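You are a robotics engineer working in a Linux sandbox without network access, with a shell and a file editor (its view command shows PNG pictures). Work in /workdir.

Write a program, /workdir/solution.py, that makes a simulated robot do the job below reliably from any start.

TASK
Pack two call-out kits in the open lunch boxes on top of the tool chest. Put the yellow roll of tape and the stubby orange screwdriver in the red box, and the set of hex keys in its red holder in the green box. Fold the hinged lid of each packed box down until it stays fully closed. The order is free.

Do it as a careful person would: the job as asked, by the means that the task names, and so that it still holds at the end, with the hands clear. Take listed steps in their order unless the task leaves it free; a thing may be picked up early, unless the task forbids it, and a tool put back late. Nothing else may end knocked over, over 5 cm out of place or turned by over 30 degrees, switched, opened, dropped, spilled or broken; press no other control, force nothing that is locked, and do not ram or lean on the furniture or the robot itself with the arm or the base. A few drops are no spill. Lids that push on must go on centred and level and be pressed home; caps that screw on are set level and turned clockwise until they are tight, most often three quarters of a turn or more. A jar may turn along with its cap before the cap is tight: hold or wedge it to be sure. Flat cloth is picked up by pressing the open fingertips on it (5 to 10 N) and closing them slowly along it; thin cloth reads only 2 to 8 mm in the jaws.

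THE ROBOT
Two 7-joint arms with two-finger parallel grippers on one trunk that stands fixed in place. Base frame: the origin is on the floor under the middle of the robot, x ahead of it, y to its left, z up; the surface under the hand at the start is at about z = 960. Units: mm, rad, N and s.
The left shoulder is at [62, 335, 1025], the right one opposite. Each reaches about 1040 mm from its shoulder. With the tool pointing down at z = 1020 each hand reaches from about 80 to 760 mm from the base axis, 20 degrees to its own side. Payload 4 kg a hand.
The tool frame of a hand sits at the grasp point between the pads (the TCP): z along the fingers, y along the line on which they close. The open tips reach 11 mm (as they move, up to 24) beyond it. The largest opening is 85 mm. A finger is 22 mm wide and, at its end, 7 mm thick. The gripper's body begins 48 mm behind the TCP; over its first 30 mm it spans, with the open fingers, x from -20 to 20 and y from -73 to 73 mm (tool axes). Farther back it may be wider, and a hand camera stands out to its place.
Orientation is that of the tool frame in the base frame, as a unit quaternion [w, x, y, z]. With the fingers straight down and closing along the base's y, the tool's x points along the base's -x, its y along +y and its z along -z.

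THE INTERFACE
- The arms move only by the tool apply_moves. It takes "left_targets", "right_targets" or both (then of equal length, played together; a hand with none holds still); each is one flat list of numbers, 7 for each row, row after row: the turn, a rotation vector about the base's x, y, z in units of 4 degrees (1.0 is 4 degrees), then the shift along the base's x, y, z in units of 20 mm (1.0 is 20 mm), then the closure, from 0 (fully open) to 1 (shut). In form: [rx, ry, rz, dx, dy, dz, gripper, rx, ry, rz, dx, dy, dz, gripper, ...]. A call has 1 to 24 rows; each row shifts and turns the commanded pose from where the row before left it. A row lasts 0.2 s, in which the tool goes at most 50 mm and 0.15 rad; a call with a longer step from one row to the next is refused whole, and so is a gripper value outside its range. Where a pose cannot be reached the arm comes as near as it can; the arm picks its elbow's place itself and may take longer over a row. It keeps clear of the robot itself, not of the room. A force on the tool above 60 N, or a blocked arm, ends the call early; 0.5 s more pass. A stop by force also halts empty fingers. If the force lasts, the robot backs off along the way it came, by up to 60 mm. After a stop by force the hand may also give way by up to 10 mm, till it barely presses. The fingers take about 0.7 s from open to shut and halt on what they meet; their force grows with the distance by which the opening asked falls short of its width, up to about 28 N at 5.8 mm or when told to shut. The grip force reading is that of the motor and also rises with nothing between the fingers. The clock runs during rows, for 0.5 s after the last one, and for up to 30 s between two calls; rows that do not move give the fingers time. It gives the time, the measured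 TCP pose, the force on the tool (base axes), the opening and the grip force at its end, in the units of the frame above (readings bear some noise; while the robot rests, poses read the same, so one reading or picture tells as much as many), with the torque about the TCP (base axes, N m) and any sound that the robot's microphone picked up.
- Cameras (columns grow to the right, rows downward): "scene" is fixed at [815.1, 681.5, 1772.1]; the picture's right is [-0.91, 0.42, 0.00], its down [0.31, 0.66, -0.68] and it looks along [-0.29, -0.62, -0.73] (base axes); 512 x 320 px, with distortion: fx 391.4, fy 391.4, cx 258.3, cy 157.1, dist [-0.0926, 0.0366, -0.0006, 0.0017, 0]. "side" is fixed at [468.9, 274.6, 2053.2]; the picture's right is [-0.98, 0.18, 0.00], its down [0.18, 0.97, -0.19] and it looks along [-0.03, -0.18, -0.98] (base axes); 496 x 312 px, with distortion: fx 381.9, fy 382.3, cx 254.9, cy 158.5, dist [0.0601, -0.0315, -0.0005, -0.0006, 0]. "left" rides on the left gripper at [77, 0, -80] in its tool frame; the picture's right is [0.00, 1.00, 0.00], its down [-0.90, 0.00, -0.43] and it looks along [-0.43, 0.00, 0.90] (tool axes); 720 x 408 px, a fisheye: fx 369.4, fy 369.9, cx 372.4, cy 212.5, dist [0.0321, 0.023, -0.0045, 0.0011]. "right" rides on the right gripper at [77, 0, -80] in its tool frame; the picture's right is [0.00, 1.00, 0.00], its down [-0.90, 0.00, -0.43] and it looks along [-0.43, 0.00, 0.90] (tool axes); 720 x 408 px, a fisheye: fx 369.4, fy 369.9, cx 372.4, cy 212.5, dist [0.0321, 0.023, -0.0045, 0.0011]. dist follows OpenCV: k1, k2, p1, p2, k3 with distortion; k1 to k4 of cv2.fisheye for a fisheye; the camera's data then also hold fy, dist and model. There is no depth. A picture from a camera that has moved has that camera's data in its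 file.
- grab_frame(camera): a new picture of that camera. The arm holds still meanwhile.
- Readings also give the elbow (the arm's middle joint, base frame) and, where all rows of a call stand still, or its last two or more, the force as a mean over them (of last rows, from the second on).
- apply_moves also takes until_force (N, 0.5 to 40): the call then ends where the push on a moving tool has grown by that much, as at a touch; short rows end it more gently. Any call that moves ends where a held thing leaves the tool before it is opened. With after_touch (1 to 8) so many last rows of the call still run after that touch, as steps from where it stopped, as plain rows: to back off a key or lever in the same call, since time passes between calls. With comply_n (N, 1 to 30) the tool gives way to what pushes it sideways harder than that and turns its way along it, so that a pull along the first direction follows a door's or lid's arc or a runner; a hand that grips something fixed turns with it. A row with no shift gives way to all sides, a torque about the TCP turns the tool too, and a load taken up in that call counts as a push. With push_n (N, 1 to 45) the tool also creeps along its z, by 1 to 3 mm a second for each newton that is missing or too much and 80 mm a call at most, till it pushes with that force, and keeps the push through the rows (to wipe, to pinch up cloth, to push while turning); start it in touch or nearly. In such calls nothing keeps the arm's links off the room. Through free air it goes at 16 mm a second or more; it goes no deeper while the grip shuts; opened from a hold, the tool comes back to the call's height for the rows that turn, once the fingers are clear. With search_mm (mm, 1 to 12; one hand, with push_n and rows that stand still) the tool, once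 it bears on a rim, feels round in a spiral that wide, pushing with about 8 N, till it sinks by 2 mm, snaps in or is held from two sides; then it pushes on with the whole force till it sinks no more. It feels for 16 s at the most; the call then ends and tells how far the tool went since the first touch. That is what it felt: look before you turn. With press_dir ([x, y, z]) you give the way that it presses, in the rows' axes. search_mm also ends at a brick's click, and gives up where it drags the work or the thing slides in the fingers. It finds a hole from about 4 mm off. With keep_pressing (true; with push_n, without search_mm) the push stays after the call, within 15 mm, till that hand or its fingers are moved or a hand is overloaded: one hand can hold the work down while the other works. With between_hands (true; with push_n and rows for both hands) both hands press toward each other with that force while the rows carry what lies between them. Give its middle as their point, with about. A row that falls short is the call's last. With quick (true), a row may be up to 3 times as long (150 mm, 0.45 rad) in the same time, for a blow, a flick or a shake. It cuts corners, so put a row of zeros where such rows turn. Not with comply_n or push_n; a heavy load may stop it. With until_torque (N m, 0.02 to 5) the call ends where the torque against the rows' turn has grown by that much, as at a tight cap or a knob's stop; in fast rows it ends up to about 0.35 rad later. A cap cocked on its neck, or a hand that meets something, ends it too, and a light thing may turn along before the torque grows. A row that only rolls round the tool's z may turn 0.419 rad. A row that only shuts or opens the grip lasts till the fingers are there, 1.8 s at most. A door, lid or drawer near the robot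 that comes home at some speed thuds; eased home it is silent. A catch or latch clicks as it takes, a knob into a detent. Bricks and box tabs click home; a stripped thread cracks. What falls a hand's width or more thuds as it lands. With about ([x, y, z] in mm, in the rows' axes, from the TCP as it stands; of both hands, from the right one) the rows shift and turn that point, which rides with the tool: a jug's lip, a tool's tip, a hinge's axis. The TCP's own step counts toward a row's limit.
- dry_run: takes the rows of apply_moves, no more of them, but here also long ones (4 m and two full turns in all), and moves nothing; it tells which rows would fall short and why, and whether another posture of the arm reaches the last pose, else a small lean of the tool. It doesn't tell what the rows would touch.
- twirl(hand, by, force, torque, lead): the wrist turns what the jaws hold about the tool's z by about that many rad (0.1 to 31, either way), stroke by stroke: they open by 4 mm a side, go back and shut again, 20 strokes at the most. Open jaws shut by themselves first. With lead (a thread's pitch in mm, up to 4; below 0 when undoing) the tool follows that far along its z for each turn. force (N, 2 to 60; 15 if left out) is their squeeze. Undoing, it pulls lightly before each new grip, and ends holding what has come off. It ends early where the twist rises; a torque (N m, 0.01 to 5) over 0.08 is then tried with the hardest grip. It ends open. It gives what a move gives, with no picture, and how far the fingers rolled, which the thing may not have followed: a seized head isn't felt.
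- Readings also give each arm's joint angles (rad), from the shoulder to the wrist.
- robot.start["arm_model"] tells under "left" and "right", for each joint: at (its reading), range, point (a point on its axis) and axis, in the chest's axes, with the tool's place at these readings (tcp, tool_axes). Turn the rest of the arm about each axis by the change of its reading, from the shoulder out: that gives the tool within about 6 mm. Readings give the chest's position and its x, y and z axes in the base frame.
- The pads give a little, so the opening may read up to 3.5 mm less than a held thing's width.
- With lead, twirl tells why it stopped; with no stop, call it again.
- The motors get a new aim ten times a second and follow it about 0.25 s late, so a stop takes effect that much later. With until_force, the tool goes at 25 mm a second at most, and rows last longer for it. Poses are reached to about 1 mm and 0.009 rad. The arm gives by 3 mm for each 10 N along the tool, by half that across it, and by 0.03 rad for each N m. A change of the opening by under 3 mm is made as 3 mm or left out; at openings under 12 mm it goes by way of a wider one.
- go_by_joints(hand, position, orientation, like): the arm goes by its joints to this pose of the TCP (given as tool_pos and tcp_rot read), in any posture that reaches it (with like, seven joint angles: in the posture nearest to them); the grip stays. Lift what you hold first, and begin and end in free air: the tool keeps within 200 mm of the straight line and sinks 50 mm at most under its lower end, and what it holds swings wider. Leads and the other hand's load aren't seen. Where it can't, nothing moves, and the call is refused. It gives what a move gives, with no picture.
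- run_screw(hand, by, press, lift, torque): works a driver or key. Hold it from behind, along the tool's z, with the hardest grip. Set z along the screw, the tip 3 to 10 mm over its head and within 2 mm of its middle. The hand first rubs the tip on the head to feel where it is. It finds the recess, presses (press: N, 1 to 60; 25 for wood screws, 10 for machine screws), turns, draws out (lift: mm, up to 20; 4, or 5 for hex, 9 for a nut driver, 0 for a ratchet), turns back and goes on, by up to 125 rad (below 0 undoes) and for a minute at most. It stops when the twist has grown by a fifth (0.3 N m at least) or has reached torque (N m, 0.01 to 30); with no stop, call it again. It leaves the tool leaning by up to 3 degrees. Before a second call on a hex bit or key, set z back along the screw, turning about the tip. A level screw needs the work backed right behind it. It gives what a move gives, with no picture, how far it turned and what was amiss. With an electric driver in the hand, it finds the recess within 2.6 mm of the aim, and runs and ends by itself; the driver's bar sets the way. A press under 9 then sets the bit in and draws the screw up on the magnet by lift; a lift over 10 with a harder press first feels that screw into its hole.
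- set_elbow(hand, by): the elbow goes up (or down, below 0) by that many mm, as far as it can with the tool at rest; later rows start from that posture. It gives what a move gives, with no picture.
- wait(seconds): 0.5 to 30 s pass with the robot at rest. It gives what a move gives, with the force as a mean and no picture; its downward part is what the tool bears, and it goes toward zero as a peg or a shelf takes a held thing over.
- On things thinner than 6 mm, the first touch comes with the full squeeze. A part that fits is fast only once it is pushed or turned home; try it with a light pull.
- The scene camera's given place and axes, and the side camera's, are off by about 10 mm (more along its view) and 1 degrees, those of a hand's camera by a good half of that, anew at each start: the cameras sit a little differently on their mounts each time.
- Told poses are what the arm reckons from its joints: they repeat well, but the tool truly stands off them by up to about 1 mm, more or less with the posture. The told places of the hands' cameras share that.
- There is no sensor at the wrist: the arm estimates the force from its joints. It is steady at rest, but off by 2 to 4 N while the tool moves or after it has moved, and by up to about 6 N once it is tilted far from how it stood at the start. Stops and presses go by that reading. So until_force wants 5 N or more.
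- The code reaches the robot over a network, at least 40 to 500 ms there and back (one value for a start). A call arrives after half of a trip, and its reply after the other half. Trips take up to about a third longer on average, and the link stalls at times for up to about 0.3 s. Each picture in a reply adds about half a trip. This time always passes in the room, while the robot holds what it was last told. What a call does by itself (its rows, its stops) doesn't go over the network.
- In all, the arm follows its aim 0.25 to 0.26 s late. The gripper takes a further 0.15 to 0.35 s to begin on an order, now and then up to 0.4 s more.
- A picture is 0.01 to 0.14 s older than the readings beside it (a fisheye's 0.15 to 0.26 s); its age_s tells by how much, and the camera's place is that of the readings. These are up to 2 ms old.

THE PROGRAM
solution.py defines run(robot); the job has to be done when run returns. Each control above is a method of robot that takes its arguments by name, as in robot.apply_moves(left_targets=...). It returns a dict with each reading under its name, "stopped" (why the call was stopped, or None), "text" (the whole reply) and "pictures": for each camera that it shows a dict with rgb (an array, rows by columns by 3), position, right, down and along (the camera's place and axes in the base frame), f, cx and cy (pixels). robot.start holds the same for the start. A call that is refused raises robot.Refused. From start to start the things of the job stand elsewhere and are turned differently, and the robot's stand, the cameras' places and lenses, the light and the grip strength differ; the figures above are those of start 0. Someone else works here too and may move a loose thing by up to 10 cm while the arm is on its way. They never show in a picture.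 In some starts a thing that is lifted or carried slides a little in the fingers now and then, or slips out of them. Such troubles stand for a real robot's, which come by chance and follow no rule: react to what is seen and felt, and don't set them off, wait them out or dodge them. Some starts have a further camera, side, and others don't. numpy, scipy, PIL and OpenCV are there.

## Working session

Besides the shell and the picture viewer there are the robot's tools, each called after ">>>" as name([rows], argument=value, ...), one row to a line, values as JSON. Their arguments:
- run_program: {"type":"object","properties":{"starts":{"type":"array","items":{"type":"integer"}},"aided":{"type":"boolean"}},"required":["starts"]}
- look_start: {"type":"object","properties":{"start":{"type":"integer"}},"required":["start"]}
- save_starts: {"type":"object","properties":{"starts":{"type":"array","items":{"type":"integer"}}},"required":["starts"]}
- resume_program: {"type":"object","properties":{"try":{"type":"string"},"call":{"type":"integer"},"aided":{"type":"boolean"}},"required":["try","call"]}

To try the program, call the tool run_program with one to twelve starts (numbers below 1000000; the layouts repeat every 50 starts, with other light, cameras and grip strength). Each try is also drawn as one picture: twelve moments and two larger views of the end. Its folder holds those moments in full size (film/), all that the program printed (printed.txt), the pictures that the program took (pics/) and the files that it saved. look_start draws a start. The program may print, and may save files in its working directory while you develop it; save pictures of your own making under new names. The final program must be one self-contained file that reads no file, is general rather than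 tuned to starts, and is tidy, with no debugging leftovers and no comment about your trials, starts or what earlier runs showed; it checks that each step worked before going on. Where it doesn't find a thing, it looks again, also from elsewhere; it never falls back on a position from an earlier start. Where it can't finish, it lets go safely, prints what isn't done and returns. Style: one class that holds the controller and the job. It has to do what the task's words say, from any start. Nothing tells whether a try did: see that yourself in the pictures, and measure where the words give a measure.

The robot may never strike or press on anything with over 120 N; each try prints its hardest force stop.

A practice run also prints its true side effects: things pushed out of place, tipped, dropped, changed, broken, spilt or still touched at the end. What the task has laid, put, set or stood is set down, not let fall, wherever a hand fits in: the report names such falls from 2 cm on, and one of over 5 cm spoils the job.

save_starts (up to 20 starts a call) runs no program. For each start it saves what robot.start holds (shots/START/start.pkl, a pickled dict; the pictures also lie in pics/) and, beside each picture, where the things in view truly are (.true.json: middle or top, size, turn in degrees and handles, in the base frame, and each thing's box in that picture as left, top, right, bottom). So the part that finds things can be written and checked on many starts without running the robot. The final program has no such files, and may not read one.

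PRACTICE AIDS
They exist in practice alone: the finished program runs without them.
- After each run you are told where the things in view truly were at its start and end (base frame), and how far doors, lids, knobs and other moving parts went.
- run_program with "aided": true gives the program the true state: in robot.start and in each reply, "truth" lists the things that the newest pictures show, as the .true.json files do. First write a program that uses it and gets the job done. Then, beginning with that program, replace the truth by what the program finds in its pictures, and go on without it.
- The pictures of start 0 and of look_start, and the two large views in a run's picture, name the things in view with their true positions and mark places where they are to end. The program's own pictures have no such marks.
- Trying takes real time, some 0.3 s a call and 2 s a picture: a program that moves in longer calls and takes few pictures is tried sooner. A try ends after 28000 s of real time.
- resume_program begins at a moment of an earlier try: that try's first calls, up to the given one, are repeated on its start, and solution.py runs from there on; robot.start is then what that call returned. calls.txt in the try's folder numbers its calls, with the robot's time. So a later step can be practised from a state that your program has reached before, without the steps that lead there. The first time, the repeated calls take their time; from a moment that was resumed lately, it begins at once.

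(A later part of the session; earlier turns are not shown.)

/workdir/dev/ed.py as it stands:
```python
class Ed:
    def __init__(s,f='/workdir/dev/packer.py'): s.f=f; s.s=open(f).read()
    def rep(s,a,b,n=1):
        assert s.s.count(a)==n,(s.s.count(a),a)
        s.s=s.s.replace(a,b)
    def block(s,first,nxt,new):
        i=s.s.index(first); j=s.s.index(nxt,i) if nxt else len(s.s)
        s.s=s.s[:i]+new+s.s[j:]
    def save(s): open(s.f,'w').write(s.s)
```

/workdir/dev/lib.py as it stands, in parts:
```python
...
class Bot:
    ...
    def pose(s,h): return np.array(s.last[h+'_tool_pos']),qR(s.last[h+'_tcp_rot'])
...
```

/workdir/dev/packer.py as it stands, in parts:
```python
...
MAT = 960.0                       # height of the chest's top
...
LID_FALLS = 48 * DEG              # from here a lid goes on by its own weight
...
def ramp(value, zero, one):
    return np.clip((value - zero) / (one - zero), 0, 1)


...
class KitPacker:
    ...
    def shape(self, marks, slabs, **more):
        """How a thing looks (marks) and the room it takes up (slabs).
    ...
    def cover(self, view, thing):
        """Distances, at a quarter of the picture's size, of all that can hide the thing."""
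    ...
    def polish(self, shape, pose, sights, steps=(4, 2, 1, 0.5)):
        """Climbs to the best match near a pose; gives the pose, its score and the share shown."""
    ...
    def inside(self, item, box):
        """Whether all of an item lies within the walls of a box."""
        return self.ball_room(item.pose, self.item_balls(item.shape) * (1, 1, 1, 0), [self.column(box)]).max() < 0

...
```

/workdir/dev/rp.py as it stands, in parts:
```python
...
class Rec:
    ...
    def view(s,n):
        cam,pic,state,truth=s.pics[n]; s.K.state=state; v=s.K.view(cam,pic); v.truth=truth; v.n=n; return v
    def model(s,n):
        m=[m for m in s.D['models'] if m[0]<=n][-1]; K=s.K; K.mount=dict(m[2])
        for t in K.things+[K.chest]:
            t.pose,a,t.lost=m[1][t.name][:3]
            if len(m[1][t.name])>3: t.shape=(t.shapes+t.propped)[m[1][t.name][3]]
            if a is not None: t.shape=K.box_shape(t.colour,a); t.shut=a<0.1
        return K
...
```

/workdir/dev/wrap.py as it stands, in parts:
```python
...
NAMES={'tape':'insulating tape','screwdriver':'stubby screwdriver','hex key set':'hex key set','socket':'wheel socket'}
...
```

>>> run_program(starts=[552,555,558,559,561,563,566,570,574,579,582,587], aided=true)

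```text
start 552: the program ran to its end; ended at 375 s after 192 calls; force stops 0; side effects: none; picture: runs/030_start552/film.png
truly, at the start (base frame, mm): insulating tape middle [581.0, 297.0, 969.0], turned 73.0 degrees; lunch box middle [775.0, 134.0, 981.0], turned -7.0 degrees; stubby screwdriver middle [575.0, -46.0, 976.0], turned 88.0 degrees; lunch box lid middle [789.0, 245.0, 1070.0], turned to 105.0 degrees (shut 0.0, open 105.0); hex key set middle [478.0, -139.0, 974.0], turned -86.0 degrees; lunch box middle [753.0, -123.0, 981.0], turned 180.0 degrees; second lunch box lid middle [752.0, -235.0, 1070.0], turned to 105.0 degrees (shut 0.0, open 105.0); top tool chest drawer middle [561.0, 50.0, 872.0], slid to 0.0 (shut 0.0, open 375.0)
truly, at the end (base frame, mm): insulating tape middle [817.0, 118.0, 973.0], turned -9.0 degrees; lunch box middle [775.0, 134.0, 981.0], turned -7.0 degrees; stubby screwdriver middle [727.0, 139.0, 980.0], turned 127.0 degrees; lunch box lid middle [775.0, 131.0, 1027.0], turned to -0.0 degrees (shut 0.0, open 105.0); hex key set middle [752.0, -122.0, 978.0], turned 180.0 degrees; lunch box middle [753.0, -123.0, 981.0], turned 180.0 degrees; second lunch box lid middle [753.0, -120.0, 1027.0], turned to -0.0 degrees (shut 0.0, open 105.0)
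truly, parts that move: lunch box lid turns from 0 (shut) to 105 (open) degrees: 105 at the start, -0 to 105 on the way, -0 at the end; second lunch box lid turns from 0 (shut) to 105 (open) degrees: 105 at the start, -0 to 105 on the way, -0 at the end; top tool chest drawer slides from 0 (shut) to 375 (open) mm: 0 at the start, 0 to 0 on the way, 0 at the end; top left relay cabinet drawer slides from 0 (shut) to 125 (open) mm: 0 at the start, 0 to 0 on the way, 0 at the end; third left relay cabinet drawer slides from 0 (shut) to 125 (open) mm: 0 at the start, 0 to 0 on the way, 0 at the end; top second relay cabinet drawer slides from 0 (shut) to 125 (open) mm: 0 at the start, 0 to 0 on the way, 0 at the end; second left relay cabinet drawer slides from 0 (shut) to 125 (open) mm: 0 at the start, 0 to 0 on the way, 0 at the end; second second relay cabinet drawer slides from 0 (shut) to 125 (open) mm: 0 at the start, 0 to 0 on the way, 0 at the end
Setback: the screwdriver is not where it was.
Setback: the screwdriver slipped out of the fingers.
Both kits are packed and shut.
shut [True, True] t 375.1

start 555: the program ran to its end; ended at 316 s after 169 calls; force stops 0; side effects: none; picture: runs/030_start555/film.png
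truly, at the start (base frame, mm): insulating tape middle [426.0, 221.0, 969.0], turned -168.0 degrees; lunch box middle [649.0, 192.0, 981.0], turned 73.0 degrees; stubby screwdriver middle [632.0, -66.0, 976.0], turned 6.0 degrees; lunch box lid middle [542.0, 225.0, 1070.0], turned to 105.0 degrees (shut 0.0, open 105.0); hex key set middle [494.0, 9.0, 974.0], turned -142.0 degrees; lunch box middle [651.0, -224.0, 981.0], turned -32.0 degrees; second lunch box lid middle [711.0, -130.0, 1070.0], turned to 105.0 degrees (shut 0.0, open 105.0); top tool chest drawer middle [511.0, 0.0, 872.0], slid to 0.0 (shut 0.0, open 375.0)
truly, at the end (base frame, mm): insulating tape middle [671.0, 234.0, 973.0], turned -139.0 degrees; lunch box middle [649.0, 192.0, 981.0], turned 73.0 degrees; stubby screwdriver middle [648.0, 156.0, 980.0], turned 27.0 degrees; lunch box lid middle [652.0, 191.0, 1027.0], turned to -0.0 degrees (shut 0.0, open 105.0); hex key set middle [642.0, -217.0, 978.0], turned 162.0 degrees; lunch box middle [651.0, -224.0, 981.0], turned -32.0 degrees; second lunch box lid middle [650.0, -226.0, 1027.0], turned to -0.0 degrees (shut 0.0, open 105.0)
truly, parts that move: lunch box lid turns from 0 (shut) to 105 (open) degrees: 105 at the start, -0 to 105 on the way, -0 at the end; second lunch box lid turns from 0 (shut) to 105 (open) degrees: 105 at the start, -0 to 105 on the way, -0 at the end; top tool chest drawer slides from 0 (shut) to 375 (open) mm: 0 at the start, 0 to 0 on the way, 0 at the end; top left relay cabinet drawer slides from 0 (shut) to 125 (open) mm: 0 at the start, 0 to 0 on the way, 0 at the end; second left relay cabinet drawer slides from 0 (shut) to 125 (open) mm: 0 at the start, 0 to 0 on the way, 0 at the end;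 top second relay cabinet drawer slides from 0 (shut) to 125 (open) mm: 0 at the start, 0 to 0 on the way, 0 at the end; third left relay cabinet drawer slides from 0 (shut) to 125 (open) mm: 0 at the start, 0 to 0 on the way, 0 at the end; bottom left relay cabinet drawer slides from 0 (shut) to 125 (open) mm: 0 at the start, 0 to 0 on the way, 0 at the end
Both kits are packed and shut.
shut [True, True] t 316.3

start 558: the program ran to its end; ended at 420 s after 207 calls; force stops 0; side effects: none; picture: runs/030_start558/film.png
truly, at the start (base frame, mm): insulating tape middle [444.0, 97.0, 969.0], turned 169.0 degrees; lunch box middle [671.0, 280.0, 981.0], turned 157.0 degrees; stubby screwdriver middle [680.0, 18.0, 976.0], turned -163.0 degrees; lunch box lid middle [627.0, 177.0, 1070.0], turned to 105.0 degrees (shut 0.0, open 105.0); hex key set middle [502.0, -210.0, 974.0], turned -145.0 degrees; lunch box middle [721.0, -147.0, 981.0], turned -1.0 degrees; second lunch box lid middle [724.0, -35.0, 1070.0], turned to 105.0 degrees (shut 0.0, open 105.0); top tool chest drawer middle [511.0, 50.0, 872.0], slid to 0.0 (shut 0.0, open 375.0)
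truly, at the end (base frame, mm): insulating tape middle [718.0, 271.0, 973.0], turned -170.0 degrees; lunch box middle [674.0, 279.0, 981.0], turned 158.0 degrees; stubby screwdriver middle [631.0, 298.0, 978.0], turned 118.0 degrees; lunch box lid middle [675.0, 282.0, 1027.0], turned to -0.0 degrees (shut 0.0, open 105.0); hex key set middle [721.0, -147.0, 978.0], turned 179.0 degrees; lunch box middle [721.0, -147.0, 981.0], turned -1.0 degrees; second lunch box lid middle [721.0, -150.0, 1027.0], turned to -0.0 degrees (shut 0.0, open 105.0)
truly, parts that move: lunch box lid turns from 0 (shut) to 105 (open) degrees: 105 at the start, -0 to 105 on the way, -0 at the end; second lunch box lid turns from 0 (shut) to 105 (open) degrees: 105 at the start, -0 to 105 on the way, -0 at the end; top tool chest drawer slides from 0 (shut) to 375 (open) mm: 0 at the start, 0 to 0 on the way, 0 at the end; top left relay cabinet drawer slides from 0 (shut) to 125 (open) mm: 0 at the start, 0 to 0 on the way, 0 at the end; second left relay cabinet drawer slides from 0 (shut) to 125 (open) mm: 0 at the start, 0 to 0 on the way, 0 at the end; top second relay cabinet drawer slides from 0 (shut) to 125 (open) mm: 0 at the start, 0 to 0 on the way, 0 at the end; label printer lid turns from 0 (shut) to 92 (open) degrees: -0 at the start, -0 to -0 on the way, -0 at the end; third left relay cabinet drawer slides from 0 (shut) to 125 (open) mm: 0 at the start, 0 to 0 on the way, 0 at the end
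Setback: the hex key set is not where it was.
Setback: the hex key set is not where it was.
Setback: the screwdriver slipped out of the fingers.
Both kits are packed and shut.
shut [True, True] t 420.2

start 559: the program ran to its end; ended at 335 s after 145 calls; force stops 0; side effects: none; picture: runs/030_start559/film.png
truly, at the start (base frame, mm): insulating tape middle [526.0, 184.0, 969.0], turned 66.0 degrees; lunch box middle [774.0, 216.0, 981.0], turned -6.0 degrees; stubby screwdriver middle [765.0, -7.0, 976.0], turned 159.0 degrees; lunch box lid middle [786.0, 327.0, 1070.0], turned to 105.0 degrees (shut 0.0, open 105.0); hex key set middle [504.0, -124.0, 974.0], turned 113.0 degrees; lunch box middle [736.0, -196.0, 981.0], turned 121.0 degrees; second lunch box lid middle [640.0, -254.0, 1070.0], turned to 105.0 degrees (shut 0.0, open 105.0); top tool chest drawer middle [561.0, 0.0, 872.0], slid to 0.0 (shut 0.0, open 375.0)
truly, at the end (base frame, mm): insulating tape middle [813.0, 202.0, 973.0], turned 11.0 degrees; lunch box middle [774.0, 216.0, 981.0], turned -6.0 degrees; stubby screwdriver middle [727.0, 212.0, 980.0], turned -142.0 degrees; lunch box lid middle [774.0, 213.0, 1027.0], turned to -0.0 degrees (shut 0.0, open 105.0); hex key set middle [733.0, -169.0, 978.0], turned 137.0 degrees; lunch box middle [736.0, -196.0, 981.0], turned 121.0 degrees; second lunch box lid middle [738.0, -195.0, 1027.0], turned to -0.0 degrees (shut 0.0, open 105.0)
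truly, parts that move: lunch box lid turns from 0 (shut) to 105 (open) degrees: 105 at the start, -0 to 105 on the way, -0 at the end; second lunch box lid turns from 0 (shut) to 105 (open) degrees: 105 at the start, -0 to 105 on the way, -0 at the end; top tool chest drawer slides from 0 (shut) to 375 (open) mm: 0 at the start, 0 to 0 on the way, 0 at the end; top left relay cabinet drawer slides from 0 (shut) to 125 (open) mm: 0 at the start, 0 to 0 on the way, 0 at the end; top second relay cabinet drawer slides from 0 (shut) to 125 (open) mm: 0 at the start, 0 to 0 on the way, 0 at the end; second left relay cabinet drawer slides from 0 (shut) to 125 (open) mm: 0 at the start, 0 to 0 on the way, 0 at the end; label printer lid turns from 0 (shut) to 92 (open) degrees: -0 at the start, -0 to -0 on the way, -0 at the end; shredder lid turns from 0 (shut) to 92 (open) degrees: -0 at the start, -0 to -0 on the way, -0 at the end
Both kits are packed and shut.
shut [True, True] t 334.4

start 561: the program ran to its end; ended at 293 s after 147 calls; force stops 0; side effects: none; picture: runs/030_start561/film.png
truly, at the start (base frame, mm): insulating tape middle [443.0, 179.0, 969.0], turned 107.0 degrees; lunch box middle [726.0, 240.0, 981.0], turned 8.0 degrees; stubby screwdriver middle [463.0, 25.0, 976.0], turned 140.0 degrees; lunch box lid middle [711.0, 351.0, 1070.0], turned to 105.0 degrees (shut 0.0, open 105.0); hex key set middle [453.0, -146.0, 974.0], turned -88.0 degrees; lunch box middle [663.0, -229.0, 981.0], turned 28.0 degrees; second lunch box lid middle [610.0, -130.0, 1070.0], turned to 105.0 degrees (shut 0.0, open 105.0); top tool chest drawer middle [511.0, 0.0, 872.0], slid to 0.0 (shut 0.0, open 375.0)
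truly, at the end (base frame, mm): insulating tape middle [770.0, 234.0, 973.0], turned 38.0 degrees; lunch box middle [726.0, 240.0, 981.0], turned 8.0 degrees; stubby screwdriver middle [678.0, 243.0, 980.0], turned 141.0 degrees; lunch box lid middle [726.0, 237.0, 1027.0], turned to -0.0 degrees (shut 0.0, open 105.0); hex key set middle [665.0, -229.0, 978.0], turned 28.0 degrees; lunch box middle [663.0, -229.0, 981.0], turned 28.0 degrees; second lunch box lid middle [664.0, -232.0, 1027.0], turned to -0.0 degrees (shut 0.0, open 105.0)
truly, parts that move: lunch box lid turns from 0 (shut) to 105 (open) degrees: 105 at the start, -0 to 105 on the way, -0 at the end; second lunch box lid turns from 0 (shut) to 105 (open) degrees: 105 at the start, -0 to 105 on the way, -0 at the end; top tool chest drawer slides from 0 (shut) to 375 (open) mm: 0 at the start, 0 to 0 on the way, 0 at the end; second tool chest drawer slides from 0 (shut) to 375 (open) mm: 0 at the start, 0 to 0 on the way, 0 at the end; third tool chest drawer slides from 0 (shut) to 375 (open) mm: 0 at the start, 0 to 0 on the way, 0 at the end; fourth tool chest drawer slides from 0 (shut) to 375 (open) mm: 0 at the start, 0 to 0 on the way, 0 at the end; top left relay cabinet drawer slides from 0 (shut) to 125 (open) mm: 0 at the start, 0 to 0 on the way, 0 at the end; top second relay cabinet drawer slides from 0 (shut) to 125 (open) mm: 0 at the start, 0 to 0 on the way, 0 at the end
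Both kits are packed and shut.
shut [True, True] t 292.8

start 563: the program ran to its end; ended at 298 s after 143 calls; force stops 0; side effects: none; picture: runs/030_start563/film.png
truly, at the start (base frame, mm): insulating tape middle [401.0, 185.0, 969.0], turned -166.0 degrees; lunch box middle [680.0, 260.0, 981.0], turned -105.0 degrees; stubby screwdriver middle [481.0, 193.0, 976.0], turned 89.0 degrees; lunch box lid middle [788.0, 231.0, 1070.0], turned to 105.0 degrees (shut 0.0, open 105.0); hex key set middle [429.0, 44.0, 974.0], turned 84.0 degrees; lunch box middle [539.0, -152.0, 981.0], turned 167.0 degrees; second lunch box lid middle [513.0, -261.0, 1070.0], turned to 105.0 degrees (shut 0.0, open 105.0); top tool chest drawer middle [461.0, 50.0, 872.0], slid to 0.0 (shut 0.0, open 375.0)
truly, at the end (base frame, mm): insulating tape middle [701.0, 301.0, 973.0], turned 178.0 degrees; lunch box middle [681.0, 260.0, 981.0], turned -105.0 degrees; stubby screwdriver middle [666.0, 240.0, 980.0], turned 104.0 degrees; lunch box lid middle [678.0, 261.0, 1027.0], turned to -0.0 degrees (shut 0.0, open 105.0); hex key set middle [539.0, -152.0, 978.0], turned -14.0 degrees; lunch box middle [539.0, -152.0, 981.0], turned 167.0 degrees; second lunch box lid middle [540.0, -149.0, 1027.0], turned to -0.0 degrees (shut 0.0, open 105.0)
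truly, parts that move: lunch box lid turns from 0 (shut) to 105 (open) degrees: 105 at the start, -0 to 105 on the way, -0 at the end; second lunch box lid turns from 0 (shut) to 105 (open) degrees: 105 at the start, -0 to 105 on the way, -0 at the end; top tool chest drawer slides from 0 (shut) to 375 (open) mm: 0 at the start, 0 to 0 on the way, 0 at the end; second tool chest drawer slides from 0 (shut) to 375 (open) mm: 0 at the start, 0 to 0 on the way, 0 at the end; third tool chest drawer slides from 0 (shut) to 375 (open) mm: 0 at the start, 0 to 0 on the way, 0 at the end; fourth tool chest drawer slides from 0 (shut) to 375 (open) mm: 0 at the start, 0 to 0 on the way, 0 at the end; top left relay cabinet drawer slides from 0 (shut) to 125 (open) mm: 0 at the start, 0 to 0 on the way, 0 at the end; top second relay cabinet drawer slides from 0 (shut) to 125 (open) mm: 0 at the start, 0 to 0 on the way, 0 at the end
Both kits are packed and shut.
shut [True, True] t 298.1

start 566: the program ran to its end; ended at 312 s after 163 calls; force stops 0; side effects: none; picture: runs/030_start566/film.png
truly, at the start (base frame, mm): insulating tape middle [431.0, 147.0, 969.0], turned -82.0 degrees; lunch box middle [592.0, 192.0, 981.0], turned 81.0 degrees; stubby screwdriver middle [474.0, -79.0, 976.0], turned 14.0 degrees; lunch box lid middle [482.0, 210.0, 1070.0], turned to 105.0 degrees (shut 0.0, open 105.0); hex key set middle [527.0, -169.0, 974.0], turned 44.0 degrees; lunch box middle [695.0, -128.0, 981.0], turned -102.0 degrees; second lunch box lid middle [804.0, -151.0, 1070.0], turned to 105.0 degrees (shut 0.0, open 105.0); top tool chest drawer middle [511.0, 50.0, 872.0], slid to 0.0 (shut 0.0, open 375.0)
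truly, at the end (base frame, mm): insulating tape middle [610.0, 234.0, 973.0], turned -31.0 degrees; lunch box middle [592.0, 192.0, 981.0], turned 81.0 degrees; stubby screwdriver middle [594.0, 145.0, 980.0], turned -54.0 degrees; lunch box lid middle [595.0, 191.0, 1027.0], turned to -0.0 degrees (shut 0.0, open 105.0); hex key set middle [695.0, -129.0, 978.0], turned 79.0 degrees; lunch box middle [695.0, -128.0, 981.0], turned -102.0 degrees; second lunch box lid middle [693.0, -127.0, 1027.0], turned to -0.0 degrees (shut 0.0, open 105.0)
truly, parts that move: lunch box lid turns from 0 (shut) to 105 (open) degrees: 105 at the start, -0 to 105 on the way, -0 at the end; second lunch box lid turns from 0 (shut) to 105 (open) degrees: 105 at the start, -0 to 105 on the way, -0 at the end; top tool chest drawer slides from 0 (shut) to 375 (open) mm: 0 at the start, 0 to 0 on the way, 0 at the end; second tool chest drawer slides from 0 (shut) to 375 (open) mm: 0 at the start, 0 to 0 on the way, 0 at the end; third tool chest drawer slides from 0 (shut) to 375 (open) mm: 0 at the start, 0 to 0 on the way, 0 at the end; fourth tool chest drawer slides from 0 (shut) to 375 (open) mm: 0 at the start, 0 to 0 on the way, 0 at the end; top left relay cabinet drawer slides from 0 (shut) to 125 (open) mm: 0 at the start, 0 to 0 on the way, 0 at the end; second left relay cabinet drawer slides from 0 (shut) to 125 (open) mm: 0 at the start, 0 to 0 on the way, 0 at the end
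Setback: the hex key set is not where it was.
Both kits are packed and shut.
shut [True, True] t 311.5

start 570: the program ran to its end; ended at 323 s after 147 calls; force stops 0; side effects: none; picture: runs/030_start570/film.png
truly, at the start (base frame, mm): insulating tape middle [635.0, 84.0, 969.0], turned 13.0 degrees; lunch box middle [721.0, 261.0, 981.0], turned 92.0 degrees; stubby screwdriver middle [522.0, -12.0, 976.0], turned 38.0 degrees; lunch box lid middle [609.0, 258.0, 1070.0], turned to 105.0 degrees (shut 0.0, open 105.0); hex key set middle [520.0, -200.0, 974.0], turned -101.0 degrees; lunch box middle [716.0, -206.0, 981.0], turned -8.0 degrees; second lunch box lid middle [731.0, -95.0, 1070.0], turned to 105.0 degrees (shut 0.0, open 105.0)
truly, at the end (base frame, mm): insulating tape middle [732.0, 215.0, 973.0], turned -84.0 degrees; lunch box middle [721.0, 261.0, 981.0], turned 92.0 degrees; stubby screwdriver middle [709.0, 305.0, 980.0], turned 136.0 degrees; lunch box lid middle [724.0, 261.0, 1027.0], turned to -0.0 degrees (shut 0.0, open 105.0); hex key set middle [703.0, -205.0, 978.0], turned 172.0 degrees; lunch box middle [716.0, -206.0, 981.0], turned -8.0 degrees; second lunch box lid middle [716.0, -209.0, 1027.0], turned to -0.0 degrees (shut 0.0, open 105.0)
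truly, parts that move: lunch box lid turns from 0 (shut) to 105 (open) degrees: 105 at the start, -0 to 105 on the way, -0 at the end; second lunch box lid turns from 0 (shut) to 105 (open) degrees: 105 at the start, -0 to 105 on the way, -0 at the end; top tool chest drawer slides from 0 (shut) to 375 (open) mm: 0 at the start, 0 to 0 on the way, 0 at the end; top left relay cabinet drawer slides from 0 (shut) to 125 (open) mm: 0 at the start, 0 to 0 on the way, 0 at the end; second left relay cabinet drawer slides from 0 (shut) to 125 (open) mm: 0 at the start, 0 to 0 on the way, 0 at the end; top second relay cabinet drawer slides from 0 (shut) to 125 (open) mm: 0 at the start, 0 to 0 on the way, 0 at the end; second second relay cabinet drawer slides from 0 (shut) to 125 (open) mm: 0 at the start, 0 to 0 on the way, 0 at the end; top third relay cabinet drawer slides from 0 (shut) to 125 (open) mm: 0 at the start, 0 to 0 on the way, 0 at the end
Both kits are packed and shut.
shut [True, True] t 322.6

start 574: the program ran to its end; ended at 289 s after 148 calls; force stops 0; side effects: none; picture: runs/030_start574/film.png
truly, at the start (base frame, mm): insulating tape middle [431.0, 0.0, 969.0], turned -145.0 degrees; lunch box middle [642.0, 228.0, 981.0], turned 85.0 degrees; stubby screwdriver middle [696.0, 45.0, 976.0], turned 0.0 degrees; lunch box lid middle [531.0, 237.0, 1070.0], turned to 105.0 degrees (shut 0.0, open 105.0); hex key set middle [547.0, -13.0, 974.0], turned -29.0 degrees; lunch box middle [626.0, -217.0, 981.0], turned -66.0 degrees; second lunch box lid middle [728.0, -171.0, 1070.0], turned to 105.0 degrees (shut 0.0, open 105.0); top tool chest drawer middle [511.0, 0.0, 872.0], slid to 0.0 (shut 0.0, open 375.0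)
truly, at the end (base frame, mm): insulating tape middle [656.0, 269.0, 973.0], turned -104.0 degrees; lunch box middle [642.0, 228.0, 981.0], turned 85.0 degrees; stubby screwdriver middle [649.0, 180.0, 980.0], turned -48.0 degrees; lunch box lid middle [645.0, 228.0, 1027.0], turned to -0.0 degrees (shut 0.0, open 105.0); hex key set middle [628.0, -220.0, 978.0], turned -65.0 degrees; lunch box middle [626.0, -217.0, 981.0], turned -66.0 degrees; second lunch box lid middle [624.0, -218.0, 1027.0], turned to -0.0 degrees (shut 0.0, open 105.0)
truly, parts that move: lunch box lid turns from 0 (shut) to 105 (open) degrees: 105 at the start, -0 to 105 on the way, -0 at the end; second lunch box lid turns from 0 (shut) to 105 (open) degrees: 105 at the start, -0 to 105 on the way, -0 at the end; top tool chest drawer slides from 0 (shut) to 375 (open) mm: 0 at the start, 0 to 0 on the way, 0 at the end; second tool chest drawer slides from 0 (shut) to 375 (open) mm: 0 at the start, 0 to 0 on the way, 0 at the end; third tool chest drawer slides from 0 (shut) to 375 (open) mm: 0 at the start, 0 to 0 on the way, 0 at the end; fourth tool chest drawer slides from 0 (shut) to 375 (open) mm: 0 at the start, 0 to 0 on the way, 0 at the end; top left relay cabinet drawer slides from 0 (shut) to 125 (open) mm: 0 at the start, 0 to 0 on the way, 0 at the end; top second relay cabinet drawer slides from 0 (shut) to 125 (open) mm: 0 at the start, 0 to 0 on the way, 0 at the end
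Both kits are packed and shut.
shut [True, True] t 289.3

start 579: the program ran to its end; ended at 291 s after 157 calls; force stops 0; side effects: none; picture: runs/030_start579/film.png
truly, at the start (base frame, mm): insulating tape middle [419.0, 80.0, 969.0], turned 18.0 degrees; lunch box middle [642.0, 213.0, 981.0], turned -124.0 degrees; stubby screwdriver middle [547.0, -19.0, 976.0], turned 34.0 degrees; lunch box lid middle [735.0, 151.0, 1070.0], turned to 105.0 degrees (shut 0.0, open 105.0); hex key set middle [512.0, -215.0, 974.0], turned 11.0 degrees; lunch box middle [717.0, -170.0, 981.0], turned 180.0 degrees; second lunch box lid middle [717.0, -282.0, 1070.0], turned to 105.0 degrees (shut 0.0, open 105.0); top tool chest drawer middle [511.0, 0.0, 872.0], slid to 0.0 (shut 0.0, open 375.0)
truly, at the end (base frame, mm): insulating tape middle [626.0, 170.0, 973.0], turned -64.0 degrees; lunch box middle [642.0, 213.0, 981.0], turned -124.0 degrees; stubby screwdriver middle [676.0, 246.0, 980.0], turned 13.0 degrees; lunch box lid middle [640.0, 214.0, 1027.0], turned to -0.0 degrees (shut 0.0, open 105.0); hex key set middle [704.0, -169.0, 978.0], turned 0.0 degrees; lunch box middle [718.0, -170.0, 981.0], turned 180.0 degrees; second lunch box lid middle [718.0, -167.0, 1027.0], turned to -0.0 degrees (shut 0.0, open 105.0)
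truly, parts that move: lunch box lid turns from 0 (shut) to 105 (open) degrees: 105 at the start, -0 to 105 on the way, -0 at the end; second lunch box lid turns from 0 (shut) to 105 (open) degrees: 105 at the start, -0 to 105 on the way, -0 at the end; top tool chest drawer slides from 0 (shut) to 375 (open) mm: 0 at the start, 0 to 0 on the way, 0 at the end; second tool chest drawer slides from 0 (shut) to 375 (open) mm: 0 at the start, 0 to 0 on the way, 0 at the end; top left relay cabinet drawer slides from 0 (shut) to 125 (open) mm: 0 at the start, 0 to 0 on the way, 0 at the end; third tool chest drawer slides from 0 (shut) to 375 (open) mm: 0 at the start, 0 to 0 on the way, 0 at the end; second left relay cabinet drawer slides from 0 (shut) to 125 (open) mm: 0 at the start, 0 to 0 on the way, 0 at the end; third left relay cabinet drawer slides from 0 (shut) to 125 (open) mm: 0 at the start, 0 to 0 on the way, 0 at the end
Setback: the tape is not where it was.
Both kits are packed and shut.
shut [True, True] t 290.8

start 582: the program ran to its end; ended at 293 s after 159 calls; force stops 0; side effects: none; picture: runs/030_start582/film.png
truly, at the start (base frame, mm): insulating tape middle [483.0, 225.0, 969.0], turned 16.0 degrees; lunch box middle [688.0, 192.0, 981.0], turned -165.0 degrees; stubby screwdriver middle [485.0, -29.0, 976.0], turned -4.0 degrees; lunch box lid middle [718.0, 84.0, 1070.0], turned to 105.0 degrees (shut 0.0, open 105.0); hex key set middle [439.0, -180.0, 974.0], turned 101.0 degrees; lunch box middle [598.0, -210.0, 981.0], turned -92.0 degrees; second lunch box lid middle [710.0, -213.0, 1070.0], turned to 105.0 degrees (shut 0.0, open 105.0); top tool chest drawer middle [511.0, 0.0, 872.0], slid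 to 0.0 (shut 0.0, open 375.0)
truly, at the end (base frame, mm): insulating tape middle [643.0, 179.0, 973.0], turned 91.0 degrees; lunch box middle [689.0, 192.0, 981.0], turned -165.0 degrees; stubby screwdriver middle [732.0, 197.0, 980.0], turned -28.0 degrees; lunch box lid middle [688.0, 194.0, 1027.0], turned to -0.0 degrees (shut 0.0, open 105.0); hex key set middle [599.0, -211.0, 978.0], turned 88.0 degrees; lunch box middle [598.0, -210.0, 981.0], turned -92.0 degrees; second lunch box lid middle [595.0, -210.0, 1027.0], turned to -0.0 degrees (shut 0.0, open 105.0)
truly, parts that move: lunch box lid turns from 0 (shut) to 105 (open) degrees: 105 at the start, -0 to 105 on the way, -0 at the end; second lunch box lid turns from 0 (shut) to 105 (open) degrees: 105 at the start, -0 to 105 on the way, -0 at the end; top tool chest drawer slides from 0 (shut) to 375 (open) mm: 0 at the start, 0 to 0 on the way, 0 at the end; top left relay cabinet drawer slides from 0 (shut) to 125 (open) mm: 0 at the start, 0 to 0 on the way, 0 at the end; second left relay cabinet drawer slides from 0 (shut) to 125 (open) mm: 0 at the start, 0 to 0 on the way, 0 at the end; top second relay cabinet drawer slides from 0 (shut) to 125 (open) mm: 0 at the start, 0 to 0 on the way, 0 at the end; second second relay cabinet drawer slides from 0 (shut) to 125 (open) mm: 0 at the start, 0 to 0 on the way, 0 at the end; label printer lid turns from 0 (shut) to 92 (open) degrees: -0 at the start, -0 to -0 on the way, -0 at the end
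Setback: the tape is not where it was.
Both kits are packed and shut.
shut [True, True] t 292.6

start 587: the program ran to its end; ended at 308 s after 150 calls; force stops 0; side effects: none; picture: runs/030_start587/film.png
truly, at the start (base frame, mm): insulating tape middle [454.0, 129.0, 969.0], turned 113.0 degrees; lunch box middle [695.0, 168.0, 981.0], turned 37.0 degrees; stubby screwdriver middle [532.0, 2.0, 976.0], turned 168.0 degrees; lunch box lid middle [628.0, 257.0, 1070.0], turned to 105.0 degrees (shut 0.0, open 105.0); hex key set middle [453.0, -173.0, 974.0], turned 35.0 degrees; lunch box middle [646.0, -143.0, 981.0], turned -180.0 degrees; second lunch box lid middle [647.0, -255.0, 1070.0], turned to 105.0 degrees (shut 0.0, open 105.0); top tool chest drawer middle [511.0, 0.0, 872.0], slid to 0.0 (shut 0.0, open 375.0)
truly, at the end (base frame, mm): insulating tape middle [736.0, 186.0, 973.0], turned 90.0 degrees; lunch box middle [695.0, 168.0, 981.0], turned 37.0 degrees; stubby screwdriver middle [652.0, 146.0, 980.0], turned 171.0 degrees; lunch box lid middle [697.0, 166.0, 1027.0], turned to -0.0 degrees (shut 0.0, open 105.0); hex key set middle [646.0, -143.0, 978.0], turned 0.0 degrees; lunch box middle [646.0, -143.0, 981.0], turned -180.0 degrees; second lunch box lid middle [646.0, -140.0, 1027.0], turned to -0.0 degrees (shut 0.0, open 105.0)
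truly, parts that move: lunch box lid turns from 0 (shut) to 105 (open) degrees: 105 at the start, -0 to 105 on the way, -0 at the end; second lunch box lid turns from 0 (shut) to 105 (open) degrees: 105 at the start, -0 to 105 on the way, -0 at the end; top tool chest drawer slides from 0 (shut) to 375 (open) mm: 0 at the start, 0 to 0 on the way, 0 at the end; top left relay cabinet drawer slides from 0 (shut) to 125 (open) mm: 0 at the start, 0 to 0 on the way, 0 at the end; top second relay cabinet drawer slides from 0 (shut) to 125 (open) mm: 0 at the start, 0 to 0 on the way, 0 at the end; second left relay cabinet drawer slides from 0 (shut) to 125 (open) mm: 0 at the start, 0 to 0 on the way, 0 at the end; second second relay cabinet drawer slides from 0 (shut) to 125 (open) mm: 0 at the start, 0 to 0 on the way, 0 at the end; third left relay cabinet drawer slides from 0 (shut) to 125 (open) mm: 0 at the start, 0 to 0 on the way, 0 at the end
Setback: the hex key set is not where it was.
Both kits are packed and shut.
shut [True, True] t 308.3
```

```bash
cd /workdir/dev; grep -v -e " mv " -e "route" -e "track " ../runs/030_start558/log.txt | cut -c1-170 | awk '$1>95' | head -60; echo; grep -h -e "search" -e SETBACK ../runs/030_start555/log.txt | cut -c1-120
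```

```text
 97   187s    err red b[ 0.5 -1.  -0.1] green[ 0.   0.3 -0.3] tape[ 1.4  0.1 -0. ] screw[-0.3 -1.1 -0.6] hex k[-1.5  1.3 -0.3] socke[1.4 0.3 0. ]
 98   190s  gripped screwdriver 36.10
 99   192s  putting screwdriver 1 0.64 [ 0.  0. 70.]
101   198s    !! apply_moves stopped: stopped in row 13 (left hand): the held thing left the tool; the commanded pose is now the []
101   202s    load at [ 485.8  292.  1100.9] gap 0.00
102   203s SETBACK RuntimeError('the screwdriver slipped out of the fingers')
105   204s    err red b[-2.5 -0.  -1.1] green[ 0.   0.3 -0.3] tape[ 1.4  0.1 -0. ] screwLOST hex k[-1.5  1.3 -0.3] socke[1.4 0.3 0. ]
126   246s    search screwdriver 0.91 0.74 [492.6 215.7 960. ] h33/0.58 slant 0
126   246s    err red b[-2.5 -0.  -1.1] green[ 0.   0.3 -0.3] tape[ 1.4  0.1 -0. ] screw[ 0.6  2.7 -7.8] hex k[-1.5  1.3 -0.3] socke[1.4 0.8 0. ]
126   246s  picking tape left -1 0.40 0.83 10.00 0.00 0.00 85.00 [ 0.  0. 70.]
131   260s    err red b[-2.5 -0.  -1.1] green[ 0.   0.3 -0.3] tape[-0.1 -0.9 -0. ] screw[ 0.6  2.7 -7.8] hex k[-1.5  1.3 -0.3] socke[1.4 0.8 0. ]
135   264s    err red b[-2.5 -0.  -1.1] green[ 0.   0.3 -0.3] tape[-0.6 -0.9 -0. ] screw[ 0.6  2.7 -7.8] hex k[-1.5  1.3 -0.3] socke[1.4 0.8 0. ]
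139   269s    err red b[-2.5 -0.  -1.1] green[ 0.   0.3 -0.3] tape[-0.6 -0.9 -0. ] screw[ 0.6  2.7 -7.8] hex k[-1.5  1.3 -0.3] socke[1.4 0.8 0. ]
140   272s  gripped tape 60.70
141   274s  putting tape -1 0.83 [-11.3  -4.5  68.9]
146   285s    held [0.8 0.6 0.6] {'size': [62.0, 62.0, 19.0], 'yaw': -169.0, 'tilt': 0}
146   285s    err red b[-2.5 -0.  -1.1] green[ 0.   0.3 -0.3] tape[-0.8 -0.5 -0. ] screw[ 0.6  2.7 -7.8] hex k[-1.5  1.3 -0.3] socke[1.4 0.8 0. ]
148   290s    !! apply_moves stopped: stopped in row 11 (left hand): the force on the tool changed by as much as was asked; the  []
148   292s    load at [717.4 270.2 963.9] gap 60.70
149   294s  touched 0.94
154   300s    err red b[-2.5 -0.  -1.1] green[ 0.   0.3 -0.3] tape[-0.1 -1.4 -0. ] screw[ 0.6  2.7 -7.8] hex k[-1.5  1.3 -0.3] socke[1.4 0.8 0. ]
154   300s  picking screwdriver left 0 3.64 0.73 -30.00 18.00 -21.00 68 [-36.7 -15.1  57.7]
161   318s    err red b[-2.5 -0.  -1.1] green[ 0.   0.3 -0.3] tape[-0.1 -1.4 -0. ] screw[ 0.6  2.7 -7.2] hex k[-1.5  1.3 -0.3] socke[1.4 0.8 0. ]
165   323s    err red b[-2.5 -0.  -1.1] green[ 0.   0.3 -0.3] tape[-0.1 -1.4 -0. ] screw[-1.3  3.4 -4.7] hex k[-1.5  1.3 -0.3] socke[1.4 0.8 0. ]
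169   327s    err red b[-2.5 -0.  -1.1] green[ 0.   0.3 -0.3] tape[-0.1 -1.4 -0. ] screw[-1.3  3.4 -4.7] hex k[-1.5  1.3 -0.3] socke[1.4 0.8 0. ]
170   331s  gripped screwdriver 32.40
171   333s  putting screwdriver 0 0.73 [ 0.  0. 70.]
177   349s    held [-3.4 -3.3 -0.3] {'size': [95.0, 36.0, 33.0], 'yaw': 120.0, 'tilt': 60}
177   349s    err red b[ 1.5 -1.  -0.5] green[ 0.   0.3 -0.3] tape[ 4.  -1.8 -0. ] screw[ 3.4  3.3 -8.1] hex k[-1.5  1.3 -0.3] socke[1.4 0.8 0. ]
179   354s    !! apply_moves stopped: stopped in row 10 (left hand): the force on the tool changed by as much as was asked; the  []
179   357s    load at [639.6 303.7 964.3] gap 32.40
180   358s  touched 1.32
185   364s    err red b[ 1.5 -1.  -0.5] green[ 0.   0.3 -0.3] tape[ 4.  -1.8 -0. ] screw[ 6.3 -1.  -4.3] hex k[-1.5  1.3 -0.3] socke[1.4 0.8 0. ]
185   364s  folding red box left 0.90 [14.1 26.  70.6]
192   383s    err red b[ 1.5 -1.  -0.5] green[ 0.   0.3 -0.3] tape[ 4.  -1.8 -0. ] screw[ 6.3 -1.  -4.3] hex k[-1.5  1.3 -0.3] socke[1.4 0.8 0. ]
194   388s    !! apply_moves stopped: None ['heard: click']
199   399s    err red b[ 1.5 -1.  -0.5] green[ 0.   0.3 -0.3] tape[ 4.  -1.8 -0. ] screw[ 6.3 -1.  -4.3] hex k[-1.5  1.3 -0.3] socke[1.4 0.8 0. ]
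199   399s  pressing red box left 1.00
203   406s    err red b[ 1.5 -1.  -0.5] green[ 0.   0.3 -0.3] tape[ 4.  -1.8 -0. ] screw[ 6.3 -1.  -4.3] hex k[-1.5  1.3 -0.3] socke[1.4 0.8 0. ]
205   410s    !! apply_moves stopped: stopped in row 17 (left hand): the force on the tool changed by as much as was asked; the  []
206   417s  pressed 1.98 True 0.00
207   420s END shut [True, True] pics 70 real 772.84

 21    44s    search red box 0.92 104.77
 21    44s    search green box 0.97 104.79
 21    44s    search tape 0.91 1.00 [424.9 220.6 960. ] h19/0.58 slant 0
 21    44s    search screwdriver 0.90 1.00 [632.6 -65.6 960. ] h33/0.58 slant 0
 21    44s    search hex key set 0.84 1.00 [492.3   9.  960. ] h28/0.45 slant 0
 21    44s    search socket 0.89 1.00 [729.1 -24.9 960. ] h0/0.53 slant 0
118   218s    search tape 0.27 0.80 [675.8 228.3 963. ] h19/0.58 slant 0
126   232s    search tape 0.38 0.84 [670.3 233.8 963. ] h19/0.58 slant 0
148   274s    search tape 0.83 1.00 [670.8 235.3 963. ] h19/0.58 slant 0
```

```bash
cd /workdir/dev; grep -e "track tape" -e "search tape" -e "ing " ../runs/030_start555/log.txt | cut -c1-130 | awk '$1>85' | head -24; OMP_NUM_THREADS=1 python3 rp.py 030_start555 117 118 >/dev/null
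```

```text
 86   170s  putting tape 1 0.88 [ 0.  0. 70.]
 99   193s    track tape 0.97 1.00 [669.4 234.9 963. ] True 1.00
 99   193s  picking screwdriver left 0 2.64 0.58 0.00 18.00 -21.00 68 [-2.8 21.5 66.6]
104   202s    track tape 0.25 0.00 [667. 233. 963.] False 0.00
108   206s    track tape 0.22 0.00 [669.4 234.9 963. ] False 0.00
112   210s    track tape 0.22 0.00 [669.4 234.9 963. ] False 0.00
114   215s  putting screwdriver 0 0.58 [ 0.  0. 70.]
118   218s    track tape 0.29 0.86 [670.8 233.3 963. ] False 0.89
118   218s    search tape 0.27 0.80 [675.8 228.3 963. ] h19/0.58 slant 0
126   232s    search tape 0.38 0.84 [670.3 233.8 963. ] h19/0.58 slant 0
148   274s    search tape 0.83 1.00 [670.8 235.3 963. ] h19/0.58 slant 0
148   274s  folding red box left 0.86 [ 13.4 -13.6 -11.3]
154   285s    track tape 0.54 0.00 [683.6 277.4 963. ] False 0.05
161   299s  pressing red box left 0.92
```

View /tmp/a.png

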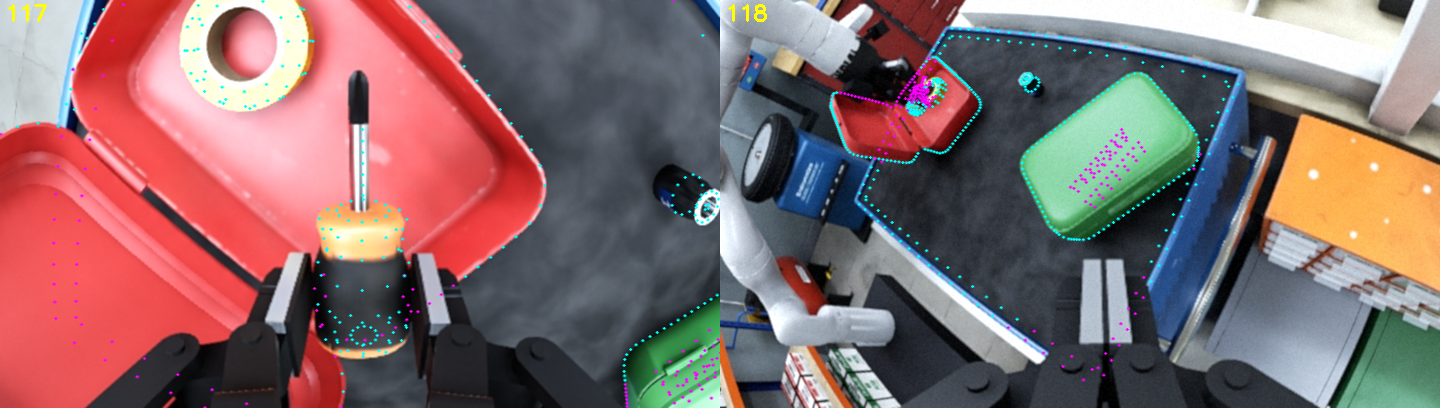

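```bash
cd /workdir/dev; cat > gl.py <<'E'
import sys,glob,os,numpy as np,pickle
from rp import *
from multiprocessing import Pool
def one(run):
    R=Rec(run); ns=sorted(set(m[0] for m in R.D['models'])); prev=0; out=[]
    for n in ns:
        pics=[k for k in R.pics if prev<k<=n]; prev=n
        K=R.model(n)
        for k in pics:
            cam,pic,state,truth=R.pics[k]; v=None
            for t in K.items:
                if t.pose is None or t.pose[2,3]>MAT+8 or t.shape.flat is not t.shape: continue
                if t.box.shape.angle<LID_FALLS and K.inside(t,t.box): continue
                T=[x for x in truth or [] if x['name']==NAMES[t.name]]
                if not T or np.linalg.norm(t.pose[:2,3]-T[0]['centre'][:2])>5: continue
                if np.linalg.norm(t.pose[:3,3]-pic['position'])>300: continue
                v=v or R.view(k); s=[(v,K.cover(v,t))]; pose,score,shown=K.polish(t.shape,t.pose,s,(2,1))
                if shown>0.7: out.append((run,k,t.name,score,t.shape.least,np.linalg.norm(pose[:2,3]-T[0]['centre'][:2]),t.pose[2,3]>MAT+1))
    return out
if __name__=='__main__':
    runs=[os.path.basename(d) for p in('024','025','026','029','030') for d in sorted(glob.glob(f'/workdir/runs/{p}*'))]
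    with Pool(2) as p: res=sum(p.map(one,runs,1),[])
    for name in ('tape','screwdriver','hex key set'):
        r=sorted((x for x in res if x[2]==name),key=lambda x:x[3])
        print(name,len(r),'score pct',np.round(np.percentile([x[3] for x in r],[0,1,5,50]),2).tolist(),'err',np.round(np.percentile([x[5] for x in r],[50,90,99,100]),1).tolist())
        for x in r[:7]: print('   ',*map(fmt,x))
E
OMP_NUM_THREADS=1 timeout 570 python3 gl.py; python3 -c "
from rp import *
R=Rec('030_start555'); im=R.pics[117][1]['rgb']; print(im[95,245],im[50,195],im[45,295],im[100,225],im[10,200])"
```

```text
tape 258 score pct [0.26, 0.41, 0.81, 0.99] err [1.3, 2.7, 3.8, 4.7]
    030_start555 117 tape 0.26 0.58 0.49 True
    030_start555 125 tape 0.36 0.58 1.12 True
    025_start378 73 tape 0.38 0.58 3.12 False
    025_start378 77 tape 0.43 0.58 2.62 False
    025_start378 81 tape 0.58 0.58 1.73 False
    024_start331 124 tape 0.61 0.58 1.68 True
    024_start331 116 tape 0.72 0.58 1.25 True
screwdriver 280 score pct [0.57, 0.6, 0.66, 0.9] err [1.6, 3.3, 6.4, 7.8]
    026_start423 35 screwdriver 0.57 0.58 6.79 False
    024_start302 100 screwdriver 0.58 0.58 1.34 True
    026_start423 31 screwdriver 0.59 0.58 5.76 False
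    026_start423 27 screwdriver 0.60 0.58 0.87 False
    030_start552 149 screwdriver 0.60 0.58 1.71 True
    030_start558 168 screwdriver 0.60 0.58 3.39 False
    026_start457 48 screwdriver 0.60 0.58 0.63 True
hex key set 243 score pct [0.37, 0.56, 0.8, 0.95] err [1.3, 2.8, 8.6, 15.9]
    026_start457 124 hex key set 0.37 0.45 0.51 False
    029_start509 35 hex key set 0.45 0.45 10.40 False
    030_start559 35 hex key set 0.52 0.45 5.79 False
    024_start307 163 hex key set 0.62 0.45 1.24 False
    025_start357 103 hex key set 0.63 0.45 0.82 False
    024_start321 30 hex key set 0.74 0.45 4.16 False
    029_start509 31 hex key set 0.74 0.45 1.00 False
[255 255 220] [255 255 225] [255 255 229] [255 255 220] [255 255 222]
```

```bash
cd /workdir/dev; cp packer.py packer_v7.py; python3 - <<'E'
from ed import Ed
e=Ed()
e.rep('''        vivid = ramp(sat, 0.16, 0.28) * ramp(sat * value, 22, 45)
''','''        purity = sat * (1 + ramp(value, 240, 253))      # glare washes colours out
        vivid = ramp(purity, 0.16, 0.28) * ramp(purity * value, 22, 45)
''')
e.save()
E
grep -n "def confirm" -A8 packer.py; grep -n "self.confirm\|self.failed" packer.py; cat sv.py; OMP_NUM_THREADS=1 timeout 500 python3 gl.py
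```

```text
1306:    def confirm(self, item, planned, tolerance, *watched):
1307-        """Looks whether an item still lies as it did when the plan was made."""
1308-        shape = item.shape
1309-        self.observe(*watched)
1310-        require(not item.lost and item.shape is shape and offset(item.pose, planned) < tolerance,
1311-                f"the {item.name} is not where it was")
1312-
1313-    def way_is_free(self, hand, pose, way, gap, item):
1314-        """Whether a hand stays clear of all but the item along a straight way out from a pose."""
142:        self.failed = []                                    # poses that a hand did not get to
857:        costs = costs + self.strain(hand, poses) + sum(3 * (offset(poses, pose) < 25) for pose in self.failed)
1228:            self.failed.append(waypoints[-1])
1334:            self.confirm(item, planned, 10, item)
1341:        self.confirm(item, planned, 10)
1346:            self.failed.append(self.tool(hand))
1378:            self.failed.append(goal)
1391:        self.confirm(item, planned, 5)
from rp import *
import os,inspect,packer
from multiprocessing import Pool
def one(a):
    run,seed=a
    R=Rec(run); K=R.K; notes=[]; K.note=lambda *a:notes.append(a); st=R.D['start']; K.rng=np.random.default_rng(seed)
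    K.state=st; first=[K.view(h,st['pictures'][h]) for h in SIDE]; ks=sorted(R.pics)[:6]; V=[R.view(k) for k in ks]
    views=first+V; K.find_chest(views); out=[]; bad=False
    for box in K.boxes:
        log=[]; fb=K.fit_boxes
        def spy(boxes,*a,**k):
            c=fb(boxes,*a,**k); e,f,_=c.sum(0); log.append((f/(e+20),boxes[0].pose,boxes[0].shape.angle/DEG)); return c
        K.fit_boxes=spy; K.find_box(box,views,calibrate=True); K.fit_boxes=fb
        T=[t for v in V for t in v.truth or [] if t['name']=='lunch box']
        err=lambda P:min(np.linalg.norm(P[:2,3]-t['centre'][:2])+abs((np.degrees(np.arctan2(P[1,0],P[0,0]))-t['yaw']+180)%360-180) for t in T)
        wrong=max([l[0] for l in log if err(l[1])>15]+[0]); best=max(l[0] for l in log)
        bad|=len(log)>3 or best<0.86 or err(box.pose)>4 or abs(box.shape.angle/DEG-105)>2 or wrong>0.55
        out.append(f"{box.name[:3]} n{len(log)} {best:.2f} err {err(box.pose):.0f} lid {box.shape.angle/DEG:.0f} wrong {wrong:.2f}")
    return bad and f'{run} {seed} '+' | '.join(out)
if __name__=='__main__':
    runs=[(os.path.basename(d),s) for p in('017','018','019','020','023','024') for d in sorted(glob.glob(f'/workdir/runs/{p}*')) for s in range(4)]
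    with Pool(2) as p:
        for r in p.imap(one,runs):
            if r: print(r,flush=True)
tape 258 score pct [0.56, 0.77, 0.84, 0.99] err [1.3, 2.7, 3.8, 4.7]
    025_start378 73 tape 0.56 0.58 1.73 False
    024_start334 208 tape 0.73 0.58 3.02 False
    030_start555 117 tape 0.77 0.58 1.82 True
    030_start566 139 tape 0.77 0.58 1.33 True
    029_start86 128 tape 0.79 0.58 1.84 False
    030_start566 124 tape 0.79 0.58 1.35 False
    025_start357 64 tape 0.80 0.58 0.87 False
screwdriver 280 score pct [0.57, 0.6, 0.66, 0.9] err [1.6, 3.3, 6.4, 7.8]
    026_start423 35 screwdriver 0.57 0.58 6.79 False
    024_start302 100 screwdriver 0.58 0.58 1.34 True
    026_start423 31 screwdriver 0.59 0.58 5.76 False
    030_start552 149 screwdriver 0.60 0.58 1.71 True
    026_start423 27 screwdriver 0.60 0.58 0.87 False
    030_start558 168 screwdriver 0.60 0.58 3.39 False
    026_start457 48 screwdriver 0.61 0.58 0.63 True
hex key set 245 score pct [0.39, 0.56, 0.83, 0.96] err [1.3, 3.3, 6.7, 10.4]
    026_start457 124 hex key set 0.39 0.45 0.98 False
    029_start509 35 hex key set 0.46 0.45 10.40 False
    030_start559 35 hex key set 0.52 0.45 5.79 False
    024_start307 163 hex key set 0.62 0.45 1.24 False
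    025_start357 103 hex key set 0.64 0.45 0.82 False
    024_start321 30 hex key set 0.74 0.45 4.16 False
    024_start321 26 hex key set 0.74 0.45 1.04 False
```

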